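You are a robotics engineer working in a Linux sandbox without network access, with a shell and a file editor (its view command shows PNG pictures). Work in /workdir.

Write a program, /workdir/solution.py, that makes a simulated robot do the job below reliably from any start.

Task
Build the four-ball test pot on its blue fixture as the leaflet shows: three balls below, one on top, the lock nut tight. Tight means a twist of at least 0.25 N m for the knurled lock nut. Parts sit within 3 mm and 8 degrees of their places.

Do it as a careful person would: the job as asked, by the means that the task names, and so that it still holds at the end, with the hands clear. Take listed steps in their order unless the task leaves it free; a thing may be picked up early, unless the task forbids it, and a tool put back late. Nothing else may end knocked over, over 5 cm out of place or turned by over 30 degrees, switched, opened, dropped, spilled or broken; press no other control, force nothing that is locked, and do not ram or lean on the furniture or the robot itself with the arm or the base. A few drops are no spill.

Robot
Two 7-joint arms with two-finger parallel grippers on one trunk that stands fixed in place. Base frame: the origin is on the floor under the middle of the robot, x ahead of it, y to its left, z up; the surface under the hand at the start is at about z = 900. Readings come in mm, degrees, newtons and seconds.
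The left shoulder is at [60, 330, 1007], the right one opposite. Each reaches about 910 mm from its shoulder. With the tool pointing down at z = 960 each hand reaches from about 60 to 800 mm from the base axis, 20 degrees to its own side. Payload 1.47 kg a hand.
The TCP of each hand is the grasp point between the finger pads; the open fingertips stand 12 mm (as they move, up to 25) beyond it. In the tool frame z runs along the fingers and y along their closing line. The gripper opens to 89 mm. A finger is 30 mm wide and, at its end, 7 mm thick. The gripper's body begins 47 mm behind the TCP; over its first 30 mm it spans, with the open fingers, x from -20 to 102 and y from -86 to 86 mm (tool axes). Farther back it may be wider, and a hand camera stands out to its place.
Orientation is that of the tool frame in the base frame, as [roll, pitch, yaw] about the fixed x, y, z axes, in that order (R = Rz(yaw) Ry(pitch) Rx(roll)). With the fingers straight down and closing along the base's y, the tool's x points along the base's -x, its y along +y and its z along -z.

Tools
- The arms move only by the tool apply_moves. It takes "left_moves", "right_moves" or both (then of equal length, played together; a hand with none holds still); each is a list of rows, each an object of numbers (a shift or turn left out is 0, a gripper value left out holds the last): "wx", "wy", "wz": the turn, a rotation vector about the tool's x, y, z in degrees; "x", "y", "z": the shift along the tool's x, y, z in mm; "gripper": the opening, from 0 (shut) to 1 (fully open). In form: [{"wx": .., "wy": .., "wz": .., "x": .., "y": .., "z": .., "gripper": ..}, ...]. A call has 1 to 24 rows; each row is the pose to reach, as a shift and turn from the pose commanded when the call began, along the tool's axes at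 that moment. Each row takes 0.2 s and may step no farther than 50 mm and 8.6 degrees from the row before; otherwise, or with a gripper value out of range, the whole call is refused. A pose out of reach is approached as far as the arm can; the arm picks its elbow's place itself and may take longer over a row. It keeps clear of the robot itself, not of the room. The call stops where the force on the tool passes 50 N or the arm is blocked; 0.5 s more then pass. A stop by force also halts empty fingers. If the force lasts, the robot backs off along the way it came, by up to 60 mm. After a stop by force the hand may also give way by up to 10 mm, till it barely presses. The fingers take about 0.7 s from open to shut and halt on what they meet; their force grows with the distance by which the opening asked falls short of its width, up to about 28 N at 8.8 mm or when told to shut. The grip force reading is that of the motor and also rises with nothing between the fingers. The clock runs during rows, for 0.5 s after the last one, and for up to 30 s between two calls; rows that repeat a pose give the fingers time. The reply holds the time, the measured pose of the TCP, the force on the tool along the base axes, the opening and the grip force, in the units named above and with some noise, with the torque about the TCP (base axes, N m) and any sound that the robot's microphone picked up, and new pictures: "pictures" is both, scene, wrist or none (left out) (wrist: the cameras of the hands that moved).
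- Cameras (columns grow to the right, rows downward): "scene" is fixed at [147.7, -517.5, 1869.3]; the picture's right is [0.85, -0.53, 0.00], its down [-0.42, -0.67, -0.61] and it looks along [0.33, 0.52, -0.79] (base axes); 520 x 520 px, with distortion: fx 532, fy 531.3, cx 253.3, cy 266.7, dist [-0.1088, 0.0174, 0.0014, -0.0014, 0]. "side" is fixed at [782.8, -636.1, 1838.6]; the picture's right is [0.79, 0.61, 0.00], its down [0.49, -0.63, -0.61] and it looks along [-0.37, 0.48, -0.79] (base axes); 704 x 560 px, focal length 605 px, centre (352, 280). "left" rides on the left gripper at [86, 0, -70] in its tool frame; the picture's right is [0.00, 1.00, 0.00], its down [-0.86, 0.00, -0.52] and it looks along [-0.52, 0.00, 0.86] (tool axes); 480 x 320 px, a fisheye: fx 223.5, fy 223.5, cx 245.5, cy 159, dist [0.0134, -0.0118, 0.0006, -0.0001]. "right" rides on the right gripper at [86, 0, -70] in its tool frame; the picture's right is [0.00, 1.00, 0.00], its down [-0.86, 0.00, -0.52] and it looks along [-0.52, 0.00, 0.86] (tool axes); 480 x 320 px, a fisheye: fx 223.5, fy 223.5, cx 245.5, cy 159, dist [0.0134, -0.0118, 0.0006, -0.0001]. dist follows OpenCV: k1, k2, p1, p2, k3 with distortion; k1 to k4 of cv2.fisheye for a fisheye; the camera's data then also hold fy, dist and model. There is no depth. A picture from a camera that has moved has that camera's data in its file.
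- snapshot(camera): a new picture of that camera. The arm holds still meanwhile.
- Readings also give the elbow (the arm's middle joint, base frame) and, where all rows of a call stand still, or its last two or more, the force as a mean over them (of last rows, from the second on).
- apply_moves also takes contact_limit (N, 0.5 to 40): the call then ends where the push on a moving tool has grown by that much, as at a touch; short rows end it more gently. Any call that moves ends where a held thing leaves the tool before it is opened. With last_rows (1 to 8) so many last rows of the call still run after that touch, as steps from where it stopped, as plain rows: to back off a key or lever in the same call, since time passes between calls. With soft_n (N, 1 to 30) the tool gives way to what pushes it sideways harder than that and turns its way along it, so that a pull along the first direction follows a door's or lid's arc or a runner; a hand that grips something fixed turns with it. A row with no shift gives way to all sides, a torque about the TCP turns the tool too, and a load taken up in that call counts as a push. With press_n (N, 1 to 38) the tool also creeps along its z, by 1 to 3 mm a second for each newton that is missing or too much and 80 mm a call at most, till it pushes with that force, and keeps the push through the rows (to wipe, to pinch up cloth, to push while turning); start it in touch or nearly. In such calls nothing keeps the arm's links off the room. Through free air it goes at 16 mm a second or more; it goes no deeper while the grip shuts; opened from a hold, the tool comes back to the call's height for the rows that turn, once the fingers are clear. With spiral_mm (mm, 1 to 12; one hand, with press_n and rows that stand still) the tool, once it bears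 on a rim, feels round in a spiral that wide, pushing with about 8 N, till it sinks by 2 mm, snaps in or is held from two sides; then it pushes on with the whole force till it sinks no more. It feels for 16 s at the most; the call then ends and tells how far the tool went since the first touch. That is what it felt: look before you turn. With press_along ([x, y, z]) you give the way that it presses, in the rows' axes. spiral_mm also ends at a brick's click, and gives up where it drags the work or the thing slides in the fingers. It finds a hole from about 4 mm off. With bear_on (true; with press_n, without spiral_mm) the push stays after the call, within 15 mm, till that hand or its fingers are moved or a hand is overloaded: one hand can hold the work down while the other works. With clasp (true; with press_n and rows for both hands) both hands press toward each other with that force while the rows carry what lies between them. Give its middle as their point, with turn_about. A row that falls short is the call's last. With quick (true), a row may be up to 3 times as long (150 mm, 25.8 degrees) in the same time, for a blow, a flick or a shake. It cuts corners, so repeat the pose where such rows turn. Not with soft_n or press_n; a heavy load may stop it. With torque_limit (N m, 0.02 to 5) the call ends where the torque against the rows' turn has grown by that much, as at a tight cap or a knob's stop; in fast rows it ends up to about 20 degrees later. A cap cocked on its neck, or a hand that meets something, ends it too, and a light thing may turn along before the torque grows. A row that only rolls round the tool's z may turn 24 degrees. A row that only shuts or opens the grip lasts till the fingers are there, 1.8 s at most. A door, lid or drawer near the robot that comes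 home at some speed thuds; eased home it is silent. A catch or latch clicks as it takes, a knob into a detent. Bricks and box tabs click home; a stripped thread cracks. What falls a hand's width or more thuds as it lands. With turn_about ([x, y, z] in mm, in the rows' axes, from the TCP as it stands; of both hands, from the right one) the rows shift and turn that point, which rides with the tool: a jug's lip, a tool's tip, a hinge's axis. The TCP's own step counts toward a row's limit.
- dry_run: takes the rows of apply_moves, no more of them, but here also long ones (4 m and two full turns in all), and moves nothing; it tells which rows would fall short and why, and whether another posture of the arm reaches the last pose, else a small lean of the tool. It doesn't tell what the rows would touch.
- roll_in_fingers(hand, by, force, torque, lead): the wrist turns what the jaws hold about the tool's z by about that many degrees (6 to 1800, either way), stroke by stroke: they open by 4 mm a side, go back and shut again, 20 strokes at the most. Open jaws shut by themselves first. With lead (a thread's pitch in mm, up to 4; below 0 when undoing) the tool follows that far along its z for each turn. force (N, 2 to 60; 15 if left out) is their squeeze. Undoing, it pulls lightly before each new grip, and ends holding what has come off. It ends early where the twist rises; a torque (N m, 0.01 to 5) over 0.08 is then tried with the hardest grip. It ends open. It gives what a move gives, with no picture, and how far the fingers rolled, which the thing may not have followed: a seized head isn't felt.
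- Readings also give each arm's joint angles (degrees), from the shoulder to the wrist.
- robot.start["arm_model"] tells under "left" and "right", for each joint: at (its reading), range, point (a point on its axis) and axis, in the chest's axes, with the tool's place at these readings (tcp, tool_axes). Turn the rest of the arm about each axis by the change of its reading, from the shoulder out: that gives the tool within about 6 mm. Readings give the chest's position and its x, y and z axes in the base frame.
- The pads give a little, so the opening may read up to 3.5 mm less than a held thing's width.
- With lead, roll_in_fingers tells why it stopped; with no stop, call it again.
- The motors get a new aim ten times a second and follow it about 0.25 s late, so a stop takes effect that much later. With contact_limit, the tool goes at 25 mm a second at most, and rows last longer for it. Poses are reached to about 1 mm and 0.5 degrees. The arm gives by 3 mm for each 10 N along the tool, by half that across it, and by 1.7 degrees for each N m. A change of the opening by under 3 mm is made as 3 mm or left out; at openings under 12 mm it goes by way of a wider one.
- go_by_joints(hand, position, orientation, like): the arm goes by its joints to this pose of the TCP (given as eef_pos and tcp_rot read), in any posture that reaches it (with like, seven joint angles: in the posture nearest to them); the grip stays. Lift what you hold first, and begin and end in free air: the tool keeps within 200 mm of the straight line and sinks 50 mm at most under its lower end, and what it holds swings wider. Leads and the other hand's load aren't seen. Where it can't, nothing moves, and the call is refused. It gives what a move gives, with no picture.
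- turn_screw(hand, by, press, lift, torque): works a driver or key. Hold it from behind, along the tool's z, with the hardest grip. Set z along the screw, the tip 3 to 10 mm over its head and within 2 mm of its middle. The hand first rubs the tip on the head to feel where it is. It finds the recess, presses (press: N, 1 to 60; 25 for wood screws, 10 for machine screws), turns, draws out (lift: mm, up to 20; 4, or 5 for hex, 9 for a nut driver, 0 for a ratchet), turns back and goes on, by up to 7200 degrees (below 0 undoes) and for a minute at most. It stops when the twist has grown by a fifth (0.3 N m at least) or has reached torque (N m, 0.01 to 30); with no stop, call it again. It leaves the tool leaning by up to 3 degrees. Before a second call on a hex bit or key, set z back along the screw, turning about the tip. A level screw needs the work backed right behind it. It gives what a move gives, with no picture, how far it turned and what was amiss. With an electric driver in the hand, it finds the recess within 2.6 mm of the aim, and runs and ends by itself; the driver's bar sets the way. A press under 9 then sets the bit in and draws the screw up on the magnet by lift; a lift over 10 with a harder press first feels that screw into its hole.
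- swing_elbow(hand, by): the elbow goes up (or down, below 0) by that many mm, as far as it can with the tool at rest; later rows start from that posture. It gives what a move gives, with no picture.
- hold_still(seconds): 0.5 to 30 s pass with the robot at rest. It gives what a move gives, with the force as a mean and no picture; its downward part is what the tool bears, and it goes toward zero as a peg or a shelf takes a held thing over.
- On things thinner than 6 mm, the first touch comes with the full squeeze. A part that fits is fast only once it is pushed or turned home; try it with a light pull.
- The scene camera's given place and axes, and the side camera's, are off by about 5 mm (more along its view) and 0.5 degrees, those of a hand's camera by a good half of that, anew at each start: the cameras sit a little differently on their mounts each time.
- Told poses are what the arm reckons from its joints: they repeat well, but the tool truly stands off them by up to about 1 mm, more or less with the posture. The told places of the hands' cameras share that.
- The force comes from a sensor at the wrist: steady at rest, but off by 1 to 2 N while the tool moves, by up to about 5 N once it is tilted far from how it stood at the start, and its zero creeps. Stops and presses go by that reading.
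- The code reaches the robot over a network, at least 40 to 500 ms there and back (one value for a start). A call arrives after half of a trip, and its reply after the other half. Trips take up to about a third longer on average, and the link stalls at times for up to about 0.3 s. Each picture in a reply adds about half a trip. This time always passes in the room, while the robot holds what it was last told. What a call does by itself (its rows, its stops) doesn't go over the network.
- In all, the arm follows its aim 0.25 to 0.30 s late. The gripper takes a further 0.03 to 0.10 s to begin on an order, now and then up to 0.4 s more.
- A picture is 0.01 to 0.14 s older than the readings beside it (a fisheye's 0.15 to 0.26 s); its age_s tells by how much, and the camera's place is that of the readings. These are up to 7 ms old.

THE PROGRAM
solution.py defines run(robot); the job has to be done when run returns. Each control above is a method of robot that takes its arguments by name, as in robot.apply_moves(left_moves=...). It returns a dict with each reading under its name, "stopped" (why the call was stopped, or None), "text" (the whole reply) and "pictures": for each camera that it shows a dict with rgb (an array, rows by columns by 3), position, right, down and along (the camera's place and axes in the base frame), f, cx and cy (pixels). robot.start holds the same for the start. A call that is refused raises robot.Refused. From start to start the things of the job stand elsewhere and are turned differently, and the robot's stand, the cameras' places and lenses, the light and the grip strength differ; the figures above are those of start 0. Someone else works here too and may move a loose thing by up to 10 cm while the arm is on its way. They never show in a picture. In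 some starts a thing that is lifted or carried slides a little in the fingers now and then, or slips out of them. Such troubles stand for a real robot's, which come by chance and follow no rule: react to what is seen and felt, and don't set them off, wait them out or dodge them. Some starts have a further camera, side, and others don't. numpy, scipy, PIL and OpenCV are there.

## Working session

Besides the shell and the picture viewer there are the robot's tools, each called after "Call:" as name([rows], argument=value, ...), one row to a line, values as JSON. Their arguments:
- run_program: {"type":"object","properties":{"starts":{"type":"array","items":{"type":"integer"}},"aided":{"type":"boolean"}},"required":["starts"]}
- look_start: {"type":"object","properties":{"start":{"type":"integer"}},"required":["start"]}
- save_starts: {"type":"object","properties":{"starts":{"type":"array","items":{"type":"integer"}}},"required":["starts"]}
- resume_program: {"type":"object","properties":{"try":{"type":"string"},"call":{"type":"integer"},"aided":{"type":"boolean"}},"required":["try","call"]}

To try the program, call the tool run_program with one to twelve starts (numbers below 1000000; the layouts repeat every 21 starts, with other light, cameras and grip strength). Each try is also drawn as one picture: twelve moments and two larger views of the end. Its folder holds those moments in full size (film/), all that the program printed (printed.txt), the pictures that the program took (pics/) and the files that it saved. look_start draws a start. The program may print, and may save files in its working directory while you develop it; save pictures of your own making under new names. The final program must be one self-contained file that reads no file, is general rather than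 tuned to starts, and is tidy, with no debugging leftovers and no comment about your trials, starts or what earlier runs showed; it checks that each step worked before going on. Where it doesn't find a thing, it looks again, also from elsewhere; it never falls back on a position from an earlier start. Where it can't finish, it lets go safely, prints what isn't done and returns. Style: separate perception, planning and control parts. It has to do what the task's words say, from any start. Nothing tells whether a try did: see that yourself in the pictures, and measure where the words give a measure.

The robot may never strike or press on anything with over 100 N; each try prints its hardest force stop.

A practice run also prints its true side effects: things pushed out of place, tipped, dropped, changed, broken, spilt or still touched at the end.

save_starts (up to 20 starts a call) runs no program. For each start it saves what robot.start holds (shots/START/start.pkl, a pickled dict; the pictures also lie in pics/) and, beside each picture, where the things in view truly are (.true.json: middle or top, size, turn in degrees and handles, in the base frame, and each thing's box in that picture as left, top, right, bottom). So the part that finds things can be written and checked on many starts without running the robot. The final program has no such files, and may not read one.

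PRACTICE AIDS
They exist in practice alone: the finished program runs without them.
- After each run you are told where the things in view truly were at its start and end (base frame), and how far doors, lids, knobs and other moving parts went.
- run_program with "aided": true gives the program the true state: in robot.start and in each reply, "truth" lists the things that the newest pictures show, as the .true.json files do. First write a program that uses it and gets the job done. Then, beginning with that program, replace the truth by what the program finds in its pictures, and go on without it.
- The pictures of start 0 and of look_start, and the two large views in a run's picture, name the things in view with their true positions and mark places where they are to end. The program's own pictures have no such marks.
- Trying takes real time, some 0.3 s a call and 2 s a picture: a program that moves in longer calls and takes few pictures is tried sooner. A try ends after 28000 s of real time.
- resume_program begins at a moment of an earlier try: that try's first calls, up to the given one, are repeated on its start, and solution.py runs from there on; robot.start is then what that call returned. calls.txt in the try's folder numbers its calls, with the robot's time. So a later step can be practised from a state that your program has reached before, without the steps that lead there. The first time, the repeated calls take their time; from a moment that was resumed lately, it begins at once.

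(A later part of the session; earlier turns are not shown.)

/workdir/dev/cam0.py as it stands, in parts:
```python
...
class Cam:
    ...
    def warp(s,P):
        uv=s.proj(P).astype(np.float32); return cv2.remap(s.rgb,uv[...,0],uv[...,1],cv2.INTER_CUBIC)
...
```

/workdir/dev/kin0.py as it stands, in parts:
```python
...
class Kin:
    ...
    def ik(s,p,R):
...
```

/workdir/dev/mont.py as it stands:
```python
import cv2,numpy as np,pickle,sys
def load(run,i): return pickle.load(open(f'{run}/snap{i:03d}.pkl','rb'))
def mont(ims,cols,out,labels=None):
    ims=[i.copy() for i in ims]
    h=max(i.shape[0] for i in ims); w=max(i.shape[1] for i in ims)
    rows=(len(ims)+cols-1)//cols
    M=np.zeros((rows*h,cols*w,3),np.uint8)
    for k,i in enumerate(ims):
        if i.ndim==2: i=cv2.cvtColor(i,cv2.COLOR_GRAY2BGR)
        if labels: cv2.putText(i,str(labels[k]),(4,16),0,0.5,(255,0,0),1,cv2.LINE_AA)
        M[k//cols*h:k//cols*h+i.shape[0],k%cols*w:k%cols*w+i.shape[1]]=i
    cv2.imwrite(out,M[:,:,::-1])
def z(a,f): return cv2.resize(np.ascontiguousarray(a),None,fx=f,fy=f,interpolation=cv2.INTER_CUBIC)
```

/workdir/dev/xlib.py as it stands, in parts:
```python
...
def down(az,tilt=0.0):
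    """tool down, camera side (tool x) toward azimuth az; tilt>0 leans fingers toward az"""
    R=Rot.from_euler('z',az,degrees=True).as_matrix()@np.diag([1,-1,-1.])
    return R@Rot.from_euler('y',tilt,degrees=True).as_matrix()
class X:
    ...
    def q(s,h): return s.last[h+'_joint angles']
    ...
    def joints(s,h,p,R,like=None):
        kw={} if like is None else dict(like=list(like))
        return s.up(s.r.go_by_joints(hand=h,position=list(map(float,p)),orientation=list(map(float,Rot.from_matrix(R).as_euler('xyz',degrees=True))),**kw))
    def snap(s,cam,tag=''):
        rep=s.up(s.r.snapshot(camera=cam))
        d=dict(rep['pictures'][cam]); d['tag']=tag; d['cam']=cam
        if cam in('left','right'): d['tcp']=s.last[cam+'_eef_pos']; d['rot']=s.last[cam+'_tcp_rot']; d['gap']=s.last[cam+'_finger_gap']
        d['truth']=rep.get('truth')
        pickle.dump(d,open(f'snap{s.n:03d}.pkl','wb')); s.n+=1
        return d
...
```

```bash
cd /workdir; cat $(ls -d runs/* | tail -1)/printed.txt | cut -c1-400 | head -52
```

```text
right [300, -450, 1150] 0 0 e [0.] [-27. -37.   0. 119.  -0.  98. -27.] [-25. -37.  -1. 119.  -1.  98. -26.] [-0.3  0.7 -0.5] 4.1 4.1 None
left [420, 330, 1100] 0 20 e [0.] [  0. -39.  -0. 136.   0.  64.  -0.] [  0. -39.  -0. 136.  -0.  64.   0.] [ 0.   0.2 -0.1] 3.7 2.8 None
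left [420, 100, 1100] 0 20 e [0.] [ 36. -23.   2. 123. -13.  64.  42.] [ 34. -23.   3. 123. -12.  64.  42.] [ 0.2  0.6 -0.4] 3.0 2.2 None
left [600, 100, 1100] 0 30 e [0.] [ 27.   1.  -0. 105. -18.  49.  36.] [ 28.   1.  -1. 104. -17.  49.  35.] [ 0.4  1.5 -0.4] 2.0 1.4 None
left [380, 80, 1000] 90 0 e [0.] [ 38. -13.  -0. 125.   0.  68. 128.] [ 34. -13.   3. 125.   1.  68. 127.] [ 0.2 -0.4  0.2] 4.0 3.3 None
hold [ 0.3 -0.3  0.2] [-179.9, 0.1, 89.9]
hold [ 0.3 -0.3  0.2] [-179.9, 0.1, 89.9]
hold [ 0.3 -0.3  0.2] [-179.9, 0.1, 89.9]
zero [ 0.3 -0.3  0.2] [-179.9, 0.1, 89.9]
zero [ 0.3 -0.3  0.2] [-179.9, 0.1, 89.9]
zero [ 0.3 -0.3  0.2] [-179.9, 0.1, 89.9]
corr [ 0.3 -0.3  0.2] [-179.9, 0.1, 89.9]
corr [-0.6  0.1 -0.8] [179.8, -0.3, 89.9]
corr [0.3 1.2 0.3] [-179.9, 0.1, 90.5]
corr [ 0.2 -0.4  0.4] [-179.9, 0.1, 89.9]
corr [ 0.1 -0.2 -0.5] [179.8, -0.3, 89.9]
x.2 [ 0.1 -0.3 -0.4] [179.8, -0.3, 89.9]
x.2 [-0.5  0.  -0.5] [179.8, -0.3, 89.9]
x.2 [-0.5  0.  -0.5] [179.8, -0.3, 89.9]
x.2 [-0.5  0.  -0.5] [179.8, -0.3, 89.9]
x.2 [ 0.   1.1 -0.6] [179.8, -0.3, 89.9]
z10 [  0.    0.8 -10.3] [179.8, -0.3, 89.9]
z10 [  0.1   0.9 -20.1] [179.8, -0.3, 89.9]
z10 [ -0.2   1.1 -30.3] [179.8, -0.3, 89.9]
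z10 [  0.3   0.8 -40.2] [179.8, -0.3, 89.9]
z10 [  0.1   1.  -50.3] [179.8, -0.3, 89.9]
z10 [  0.1   1.  -60.2] [179.9, -0.3, 89.9]
corr [ -0.5   0.3 -60.5] [-179.9, 0.1, 89.9]
corr [  0.5  -0.2 -59.1] [-179.9, 0.1, 89.9]
corr [ -0.4   0.2 -60.8] [179.8, -0.3, 90.5]
21.6
clock: 48.4 | left_eef_pos: [380.3, 79.9, 925.0] | left_tcp_rot: [179.8, -0.3, 90.4] | left_wrist_force: [-0.1, 0.3, 1.0] | left_moment: [-0.02, 0.06, -0.01] | left_finger_gap: 21.6 | left_grip_force: 0.2 | left_joint angles: [33.5, -9.1, 4.5, 134.1, 0.5, 55.1, 128.1] | left_elbow: [61.9, 324.0, 1305.0] | right_eef_pos: [300.0, -449.8, 1149.8] | ri stopped in row 13 (left hand): the force on the t
[380.4, 79.9, 925.0] [-0.1, 0.1, 0.6]
[380.7, 79.8, 924.9] [-1.5, 1.9, 6.1] None
[380.9, 79.7, 924.6] [-2.4, 5.1, 15.0] None
back [ -0.6  -0.1 -68.1]
53.6
clock: 58.2 | left_eef_pos: [379.2, 80.4, 922.0] | left_tcp_rot: [179.9, 0.0, 89.9] | left_wrist_force: [-0.2, 0.2, 0.9] | left_moment: [-0.01, 0.04, 0.0] | left_finger_gap: 53.6 | left_grip_force: 0.6 | left_joint angles: [33.3, -9.2, 4.7, 134.7, 0.8, 54.4, 127.3] | left_elbow: [61.8, 324.0, 1305.1] | right_eef_pos: [300.0, -449.8, 1149.8] | right stopped in row 9 (left hand): the force on the to
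[379.3, 80.4, 922.0] [-0.1, 0.1, 0.6]
[379.7, 80.2, 921.8] [-0.5, 3.1, 6.1] None
[380.9, 79.4, 922.4] [-2.7, 4.1, 15.8] None
back [ -1.7   0.4 -68.4]
88.8
clock: 70.4 | left_eef_pos: [378.2, 80.2, 912.0] | left_tcp_rot: [-180.0, -0.1, 89.8] | left_wrist_force: [0.4, 0.1, 0.4] | left_moment: [0.0, 0.06, 0.0] | left_finger_gap: 88.8 | left_grip_force: 0.5 | left_joint angles: [32.9, -8.4, 5.1, 135.6, 0.9, 52.8, 127.3] | left_elbow: [64.9, 321.0, 1304.1] | right_eef_pos: [300.0, -449.8, 1149.8] | right_ stopped in row 16 (left hand): the force on the t
[378.2, 80.1, 912.0] [0.1, 0.2, 0.3]
[378.4, 80.0, 911.9] [0.1, 0.6, 5.0] None
[378.5, 80.0, 911.8] [-3.6, 3.9, 15.0] None
back [ -0.4   0.7 -69.1]
clock: 75.4
left_eef_pos: [378.5, 80.0, 911.8]
left_tcp_rot: [-180.0, 0.0, 89.8]
left_wrist_force: [-3.6, 3.9, 15.0]
```

```bash
cd /workdir; cat > solution.py <<'E'
import sys; sys.path.insert(0,'/workdir/dev')
from xlib import *
from kin0 import *
def run(robot):
    x=X(robot); K={h:Kin(robot.start,h) for h in ('left','right')}
    t0=time.time()
    def jump(h,p,az,tilt):
        R=down(az,tilt); q,e=K[h].ik(np.array(p,float),R)
        try: r=x.joints(h,p,R,q[0])
        except robot.Refused as ex: print('refused',h,p,ex); return
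        if r['stopped']: print(r['stopped'])
        x.snap(h)
    jump('right',[420,-400,1100],0,20)
    jump('left',[420,400,1100],0,20)
    for h,s in (('left',1),('right',-1)):
        for p,t in (([400,170],20),([420,-30],20),([620,-30],25),([620,170],25),([620,370],25)):
            jump(h,[p[0],s*p[1],1100],-s*(20 if p[1]<100 else 0),t)
    open('t.txt','w').write(f'{t0} {time.time()}')
E
```

```text
(no output)
```

Call:
run_program(starts=[0,1,2,3,4,5], aided=true)

```text
start 0: the program ran to its end; ended at 34 s after 24 calls; force stops 0; side effects: none; picture: runs/007_start0/film.png
truly, at the start (base frame, mm): bronze thrust disc middle [427.0, 156.0, 904.0], turned -104.0 degrees; steel ball pot middle [562.0, 274.0, 916.0], turned 142.0 degrees; black ball cup middle [500.0, 159.0, 906.0], turned -74.0 degrees; steel test ball middle [545.0, -282.0, 906.0], turned 102.0 degrees; steel test ball middle [442.0, 166.0, 915.0], turned -57.0 degrees; steel test ball middle [456.0, -235.0, 906.0], turned 167.0 degrees; steel test ball middle [603.0, -230.0, 906.0], turned 18.0 degrees; brass clamp ring middle [662.0, -93.0, 905.0], turned 142.0 degrees; black ball chuck middle [548.0, -223.0, 923.0], turned 54.0 degrees; green splash collar middle [821.0, -130.0, 906.0], turned 126.0 degrees; knurled lock nut middle [444.0, 19.0, 918.0], turned 23.0 degrees; ball board middle [490.0, -150.0, 908.0], turned -90.0 degrees
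truly, at the end (base frame, mm): bronze thrust disc middle [427.0, 156.0, 904.0], turned -104.0 degrees; steel ball pot middle [562.0, 274.0, 916.0], turned 142.0 degrees; black ball cup middle [500.0, 159.0, 906.0], turned -74.0 degrees; steel test ball middle [545.0, -282.0, 906.0], turned 102.0 degrees; steel test ball middle [442.0, 166.0, 915.0], turned -57.0 degrees; steel test ball middle [456.0, -235.0, 906.0], turned 167.0 degrees; steel test ball middle [603.0, -230.0, 906.0], turned 18.0 degrees; brass clamp ring middle [662.0, -93.0, 905.0], turned 142.0 degrees; black ball chuck middle [548.0, -223.0, 923.0], turned 54.0 degrees; green splash collar middle [821.0, -130.0, 906.0], turned 126.0 degrees; knurled lock nut middle [444.0, 19.0, 918.0], turned 23.0 degrees; leaflet middle [783.0, 181.0, 1033.0], turned -86.0 degrees; ball board middle [490.0, -150.0, 908.0], turned -90.0 degrees; pressure gauge middle [495.0, 630.0, 930.0], turned -90.0 degrees; steel vessel head middle [610.0, 690.0, 925.0], turned -96.0 degrees; copper gasket middle [495.0, 688.0, 917.0], turned -90.0 degrees

start 1: the program ran to its end; ended at 29 s after 24 calls; force stops 0; side effects: none; picture: runs/007_start1/film.png
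truly, at the start (base frame, mm): bronze thrust disc middle [654.0, 196.0, 904.0], turned 26.0 degrees; steel ball pot middle [537.0, 213.0, 916.0], turned -159.0 degrees; black ball cup middle [413.0, 313.0, 906.0], turned 10.0 degrees; steel test ball middle [399.0, -249.0, 906.0], turned -157.0 degrees; steel test ball middle [459.0, -92.0, 906.0], turned -23.0 degrees; steel test ball middle [448.0, 52.0, 906.0], turned -140.0 degrees; steel test ball middle [630.0, -102.0, 906.0], turned 94.0 degrees; brass clamp ring middle [750.0, 39.0, 905.0], turned 173.0 degrees; black ball chuck middle [670.0, -163.0, 923.0], turned -86.0 degrees; green splash collar middle [430.0, -19.0, 906.0], turned 160.0 degrees; knurled lock nut middle [662.0, 114.0, 918.0], turned 3.0 degrees; ball board middle [490.0, -200.0, 908.0], turned -90.0 degrees
truly, at the end (base frame, mm): bronze thrust disc middle [654.0, 196.0, 904.0], turned 26.0 degrees; steel ball pot middle [537.0, 213.0, 916.0], turned -159.0 degrees; black ball cup middle [413.0, 313.0, 906.0], turned 10.0 degrees; steel test ball middle [399.0, -249.0, 906.0], turned -157.0 degrees; steel test ball middle [459.0, -92.0, 906.0], turned -23.0 degrees; steel test ball middle [448.0, 52.0, 906.0], turned -140.0 degrees; steel test ball middle [630.0, -102.0, 906.0], turned 94.0 degrees; brass clamp ring middle [750.0, 39.0, 905.0], turned 173.0 degrees; black ball chuck middle [670.0, -163.0, 923.0], turned -86.0 degrees; green splash collar middle [430.0, -19.0, 906.0], turned 160.0 degrees; knurled lock nut middle [662.0, 114.0, 918.0], turned 3.0 degrees; ball board middle [490.0, -200.0, 908.0], turned -90.0 degrees; pressure gauge middle [495.0, 580.0, 930.0], turned -90.0 degrees; steel vessel head middle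 [610.0, 640.0, 925.0], turned -96.0 degrees; copper gasket middle [495.0, 638.0, 917.0], turned -90.0 degrees; peg board middle [495.0, 650.0, 911.0], turned -90.0 degrees

start 2: the program ran to its end; ended at 23 s after 24 calls; force stops 0; side effects: none; picture: runs/007_start2/film.png
truly, at the start (base frame, mm): bronze thrust disc middle [413.0, 27.0, 904.0], turned -79.0 degrees; steel ball pot middle [611.0, 223.0, 916.0], turned -174.0 degrees; black ball cup middle [690.0, 32.0, 906.0], turned 4.0 degrees; steel test ball middle [721.0, -427.0, 906.0], turned 125.0 degrees; steel test ball middle [668.0, -432.0, 906.0], turned -177.0 degrees; steel test ball middle [469.0, -28.0, 906.0], turned 39.0 degrees; steel test ball middle [681.0, -215.0, 906.0], turned 89.0 degrees; brass clamp ring middle [709.0, -52.0, 905.0], turned 90.0 degrees; black ball chuck middle [590.0, -269.0, 923.0], turned 139.0 degrees; green splash collar middle [386.0, -153.0, 906.0], turned -2.0 degrees; knurled lock nut middle [529.0, -449.0, 918.0], turned -131.0 degrees; ball board middle [490.0, -300.0, 908.0], turned -90.0 degrees
truly, at the end (base frame, mm): bronze thrust disc middle [413.0, 27.0, 904.0], turned -79.0 degrees; steel ball pot middle [611.0, 223.0, 916.0], turned -174.0 degrees; black ball cup middle [690.0, 32.0, 906.0], turned 4.0 degrees; steel test ball middle [721.0, -427.0, 906.0], turned 125.0 degrees; steel test ball middle [668.0, -432.0, 906.0], turned -177.0 degrees; steel test ball middle [469.0, -28.0, 906.0], turned 39.0 degrees; steel test ball middle [681.0, -215.0, 906.0], turned 89.0 degrees; brass clamp ring middle [709.0, -52.0, 905.0], turned 90.0 degrees; black ball chuck middle [590.0, -269.0, 923.0], turned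 139.0 degrees; green splash collar middle [386.0, -153.0, 906.0], turned -2.0 degrees; knurled lock nut middle [529.0, -449.0, 918.0], turned -131.0 degrees; pressure gauge middle [495.0, 480.0, 930.0], turned -90.0 degrees; ball board middle [490.0, -300.0, 908.0], turned -90.0 degrees; steel vessel head middle [610.0, 540.0, 925.0], turned -96.0 degrees; peg board middle [495.0, 550.0, 911.0], turned -90.0 degrees; leaflet middle [869.0, 650.0, 1033.0], turned -90.0 degrees

start 3: the program ran to its end; ended at 30 s after 24 calls; force stops 0; side effects: none; picture: runs/007_start3/film.png
truly, at the start (base frame, mm): bronze thrust disc middle [667.0, -5.0, 904.0], turned 97.0 degrees; steel ball pot middle [589.0, 203.0, 916.0], turned -105.0 degrees; black ball cup middle [528.0, 52.0, 906.0], turned 134.0 degrees; steel test ball middle [673.0, -342.0, 906.0], turned -156.0 degrees; steel test ball middle [762.0, -305.0, 906.0], turned 137.0 degrees; steel test ball middle [574.0, -121.0, 918.0], turned -53.0 degrees; steel test ball middle [579.0, -343.0, 906.0], turned 130.0 degrees; brass clamp ring middle [474.0, -128.0, 905.0], turned -98.0 degrees; black ball chuck middle [515.0, -456.0, 923.0], turned -133.0 degrees; green splash collar middle [699.0, -87.0, 906.0], turned 15.0 degrees; knurled lock nut middle [394.0, -216.0, 918.0], turned 157.0 degrees; ball board middle [490.0, -300.0, 908.0], turned -90.0 degrees
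truly, at the end (base frame, mm): bronze thrust disc middle [667.0, -5.0, 904.0], turned 97.0 degrees; steel ball pot middle [589.0, 203.0, 916.0], turned -105.0 degrees; black ball cup middle [528.0, 52.0, 906.0], turned 134.0 degrees; steel test ball middle [673.0, -342.0, 906.0], turned -156.0 degrees; steel test ball middle [762.0, -305.0, 906.0], turned 137.0 degrees; steel test ball middle [574.0, -121.0, 918.0], turned -53.0 degrees; steel test ball middle [579.0, -343.0, 906.0], turned 130.0 degrees; brass clamp ring middle [474.0, -128.0, 905.0], turned -98.0 degrees; black ball chuck middle [515.0, -456.0, 923.0], turned -133.0 degrees; green splash collar middle [699.0, -87.0, 906.0], turned 15.0 degrees; knurled lock nut middle [394.0, -216.0, 918.0], turned 157.0 degrees; pressure gauge middle [495.0, 480.0, 930.0], turned -90.0 degrees; ball board middle [490.0, -300.0, 908.0], turned -90.0 degrees; steel vessel head middle [610.0, 540.0, 925.0], turned -96.0 degrees; peg board middle [495.0, 550.0, 911.0], turned -90.0 degrees; leaflet middle [868.0, 650.0, 1033.0], turned -90.0 degrees

start 4: the program ran to its end; ended at 26 s after 24 calls; force stops 0; side effects: none; picture: runs/007_start4/film.png
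truly, at the start (base frame, mm): bronze thrust disc middle [496.0, -51.0, 904.0], turned -6.0 degrees; steel ball pot middle [725.0, 135.0, 916.0], turned 34.0 degrees; black ball cup middle [581.0, 21.0, 906.0], turned 27.0 degrees; steel test ball middle [620.0, -398.0, 906.0], turned -19.0 degrees; steel test ball middle [554.0, -422.0, 906.0], turned 46.0 degrees; brass clamp ring middle [798.0, -178.0, 905.0], turned 179.0 degrees; black ball chuck middle [426.0, -246.0, 923.0], turned 78.0 degrees; green splash collar middle [687.0, -353.0, 906.0], turned -41.0 degrees; knurled lock nut middle [496.0, -177.0, 918.0], turned 50.0 degrees; ball board middle [590.0, -300.0, 908.0], turned -90.0 degrees
truly, at the end (base frame, mm): bronze thrust disc middle [496.0, -51.0, 904.0], turned -6.0 degrees; steel ball pot middle [725.0, 135.0, 916.0], turned 34.0 degrees; black ball cup middle [581.0, 21.0, 906.0], turned 27.0 degrees; steel test ball middle [620.0, -398.0, 906.0], turned -19.0 degrees; steel test ball middle [628.0, -51.0, 906.0], turned 57.0 degrees; steel test ball middle [554.0, -422.0, 906.0], turned 46.0 degrees; steel test ball middle [668.0, -117.0, 918.0], turned 159.0 degrees; brass clamp ring middle [798.0, -178.0, 905.0], turned 179.0 degrees; black ball chuck middle [426.0, -246.0, 923.0], turned 78.0 degrees; green splash collar middle [687.0, -353.0, 906.0], turned -41.0 degrees; knurled lock nut middle [496.0, -177.0, 918.0], turned 50.0 degrees; pressure gauge middle [595.0, 480.0, 930.0], turned -90.0 degrees; ball board middle [590.0, -300.0, 908.0], turned -90.0 degrees; copper gasket middle [595.0, 538.0, 917.0], turned -90.0 degrees; peg board middle [595.0, 550.0, 911.0], turned -90.0 degrees; steel vessel head middle [710.0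, 540.0, 925.0], turned -96.0 degrees

start 5: the program ran to its end; ended at 26 s after 24 calls; force stops 0; side effects: none; picture: runs/007_start5/film.png
truly, at the start (base frame, mm): bronze thrust disc middle [529.0, 210.0, 904.0], turned 27.0 degrees; steel ball pot middle [710.0, 63.0, 916.0], turned -10.0 degrees; black ball cup middle [544.0, 124.0, 906.0], turned 143.0 degrees; steel test ball middle [650.0, -51.0, 918.0], turned -126.0 degrees; steel test ball middle [454.0, -260.0, 906.0], turned 26.0 degrees; steel test ball middle [725.0, -367.0, 906.0], turned -114.0 degrees; steel test ball middle [530.0, -43.0, 906.0], turned 98.0 degrees; brass clamp ring middle [643.0, -314.0, 905.0], turned -114.0 degrees; black ball chuck middle [695.0, -181.0, 923.0], turned -39.0 degrees; green splash collar middle [866.0, -266.0, 906.0], turned 146.0 degrees; knurled lock nut middle [476.0, -104.0, 918.0], turned -96.0 degrees; ball board middle [540.0, -250.0, 908.0], turned -90.0 degrees
truly, at the end (base frame, mm): bronze thrust disc middle [529.0, 210.0, 904.0], turned 27.0 degrees; steel ball pot middle [710.0, 63.0, 916.0], turned -10.0 degrees; black ball cup middle [544.0, 124.0, 906.0], turned 143.0 degrees; steel test ball middle [650.0, -51.0, 918.0], turned -126.0 degrees; steel test ball middle [454.0, -260.0, 906.0], turned 26.0 degrees; steel test ball middle [725.0, -367.0, 906.0], turned -114.0 degrees; steel test ball middle [530.0, -43.0, 906.0], turned 98.0 degrees; brass clamp ring middle [643.0, -314.0, 905.0], turned -114.0 degrees; black ball chuck middle [695.0, -181.0, 923.0], turned -39.0 degrees; green splash collar middle [866.0, -266.0, 906.0], turned 146.0 degrees; knurled lock nut middle [476.0, -104.0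, 918.0], turned -96.0 degrees; pressure gauge middle [545.0, 530.0, 930.0], turned -90.0 degrees; ball board middle [540.0, -250.0, 908.0], turned -90.0 degrees; steel vessel head middle [660.0, 590.0, 925.0], turned -96.0 degrees; copper gasket middle [545.0, 588.0, 917.0], turned -90.0 degrees; peg board middle [545.0, 600.0, 911.0], turned -90.0 degrees
```

```bash
cd /workdir; for d in $(ls -d runs/* | tail -6); do echo $d $(cat $d/t.txt); cat $d/printed.txt; done
```

```text
runs/007_start0 1798169661.7441046 1798169695.8330839
runs/007_start1 1798169690.0110147 1798169722.1163714
runs/007_start2 1798169689.3830569 1798169716.9181743
runs/007_start3 1798169660.510407 1798169691.3112438
runs/007_start4 1798169660.0868313 1798169689.5095696
runs/007_start5 1798169658.0092473 1798169686.4910896
```

```bash
cd /workdir; python3 -c "
import sys; sys.path.insert(0,'dev')
from mont import *
r='runs/007_start4'
mont([load(r,i)['rgb'] for i in (1,2,3,4,5,6,8,9,10)]+[load('runs/007_start3',i)['rgb'] for i in (4,5,10)],3,'v/a.png')
"
```

```text
(no output)
```

View /workdir/v/a.png

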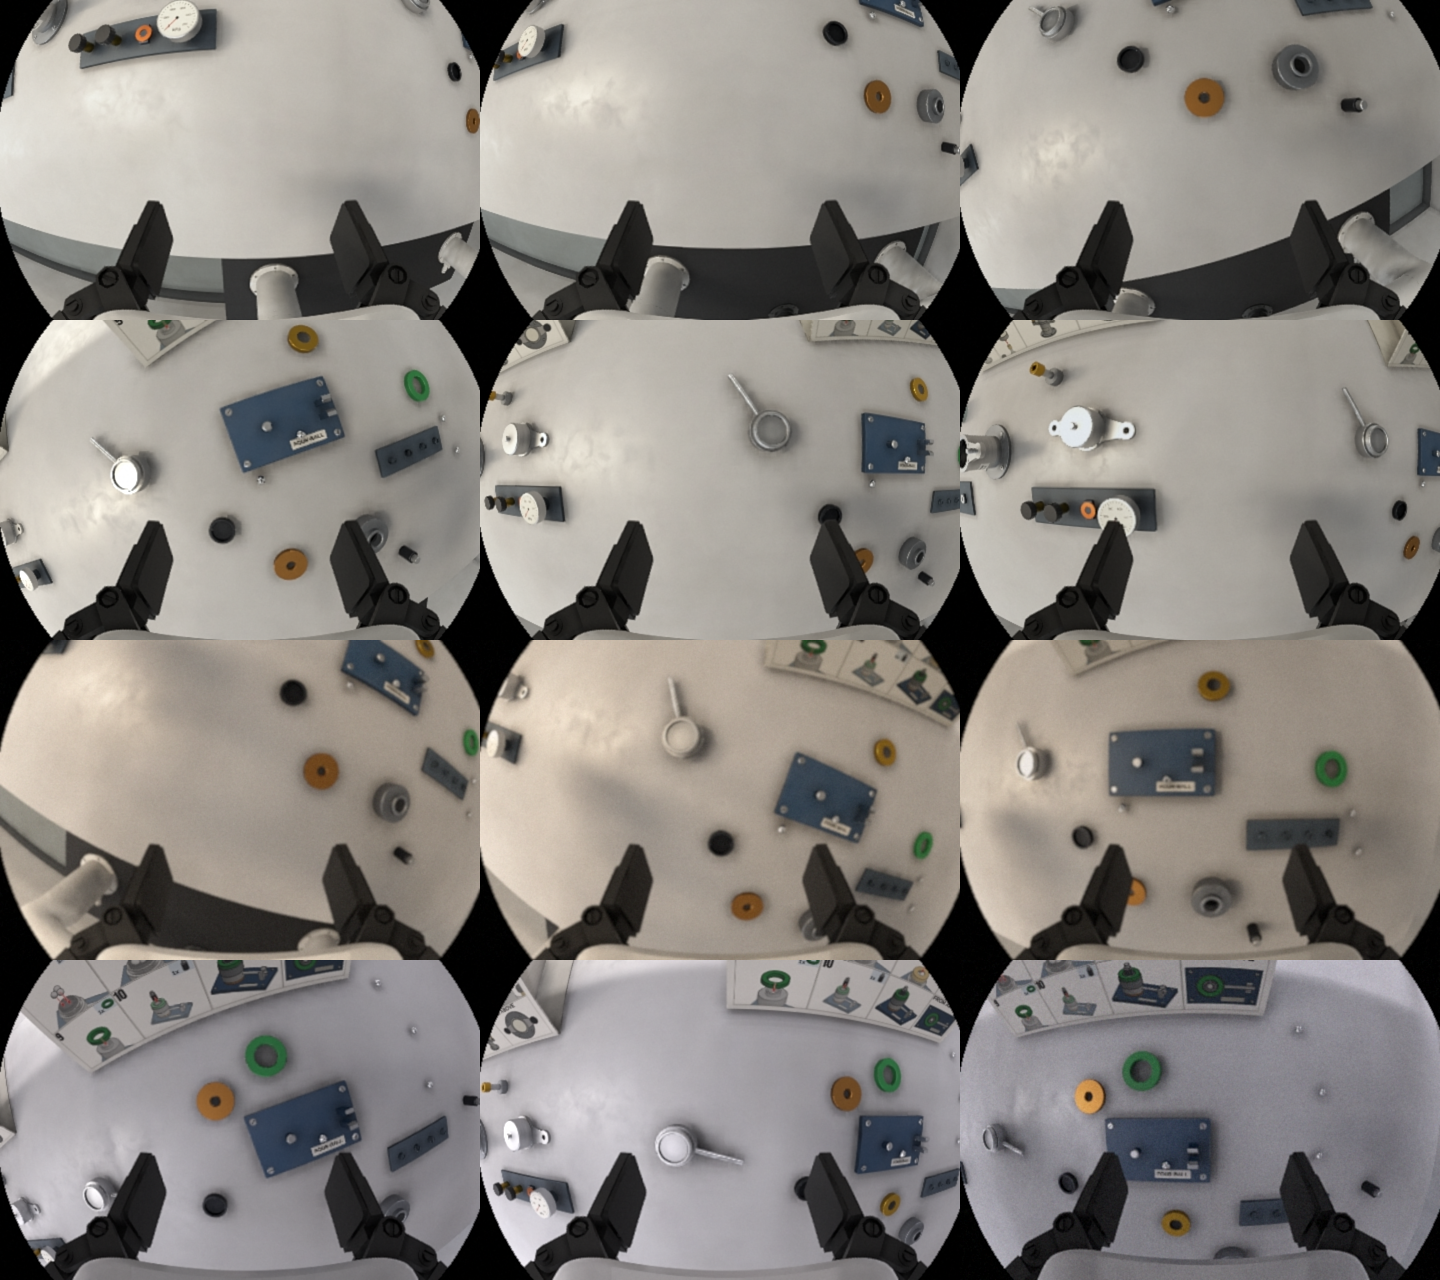

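```bash
cd /workdir; cat > dev/leaf0.py <<'E'
import sys; sys.path.insert(0,'/workdir/dev')
from fit0 import *
corr=np.load('dev/corrL0.npy'); r='runs/004_start0'
def grid(x,y,yaw,tilt,res,u0=-220,u1=220,s0=-10,s1=310):
    U,S=np.meshgrid(np.arange(u0,u1,res),np.arange(s1,s0,-res)); t=np.radians(tilt)
    L=np.stack([U,-96.5+S*np.sin(t),S*np.cos(t)],-1)
    return L@Rot.from_euler('z',yaw,degrees=True).as_matrix().T+[x,y,900]
cams=[Cam(load(r,i),corr) for i in (1,2,3,4,6,8)]
from scipy.optimize import minimize
def cost(p):
    G=grid(p[0],181,p[1],p[2],2,-150,150,10,150); A=np.array([cv2.GaussianBlur(c.warp(G).astype(np.float32).mean(2),(0,0),1) for c in cams[:4]])
    return np.mean(np.minimum(np.abs(A-np.median(A,0)),15))
s=minimize(cost,[783,-86,26],method='Nelder-Mead',options=dict(initial_simplex=np.array([783,-86,26])+np.vstack([np.zeros(3),np.diag([4,1,3])])));print(s.x,s.fun)
G=grid(s.x[0],181,s.x[1],s.x[2],0.5)
A=np.array([c.warp(G) for c in cams[1:4]]).astype(int); B=np.take_along_axis(A,A.sum(-1).argmax(0)[None,...,None],0)[0]
a=np.where((A[0].sum(-1)<130)[...,None],B,A[0]).astype(np.uint8)
for k in range(40,880,100): a[:10,k]=(255,0,0)
for k in range(20,640,100): a[k,:10]=(255,0,0)
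G=grid(s.x[0],181,s.x[1],s.x[2],0.16,-210,10,85,187)
b=cams[2].warp(G)
M=np.zeros((1280,1376,3),np.uint8); M[:640,:880]=a; M[640:640+b.shape[0],:b.shape[1]]=b
cv2.imwrite('v/a.png',M[:,:,::-1])
E
python3 dev/leaf0.py
```

```text
[778.57981294 -85.68120128  30.54469655] 6.9514055252075195
```

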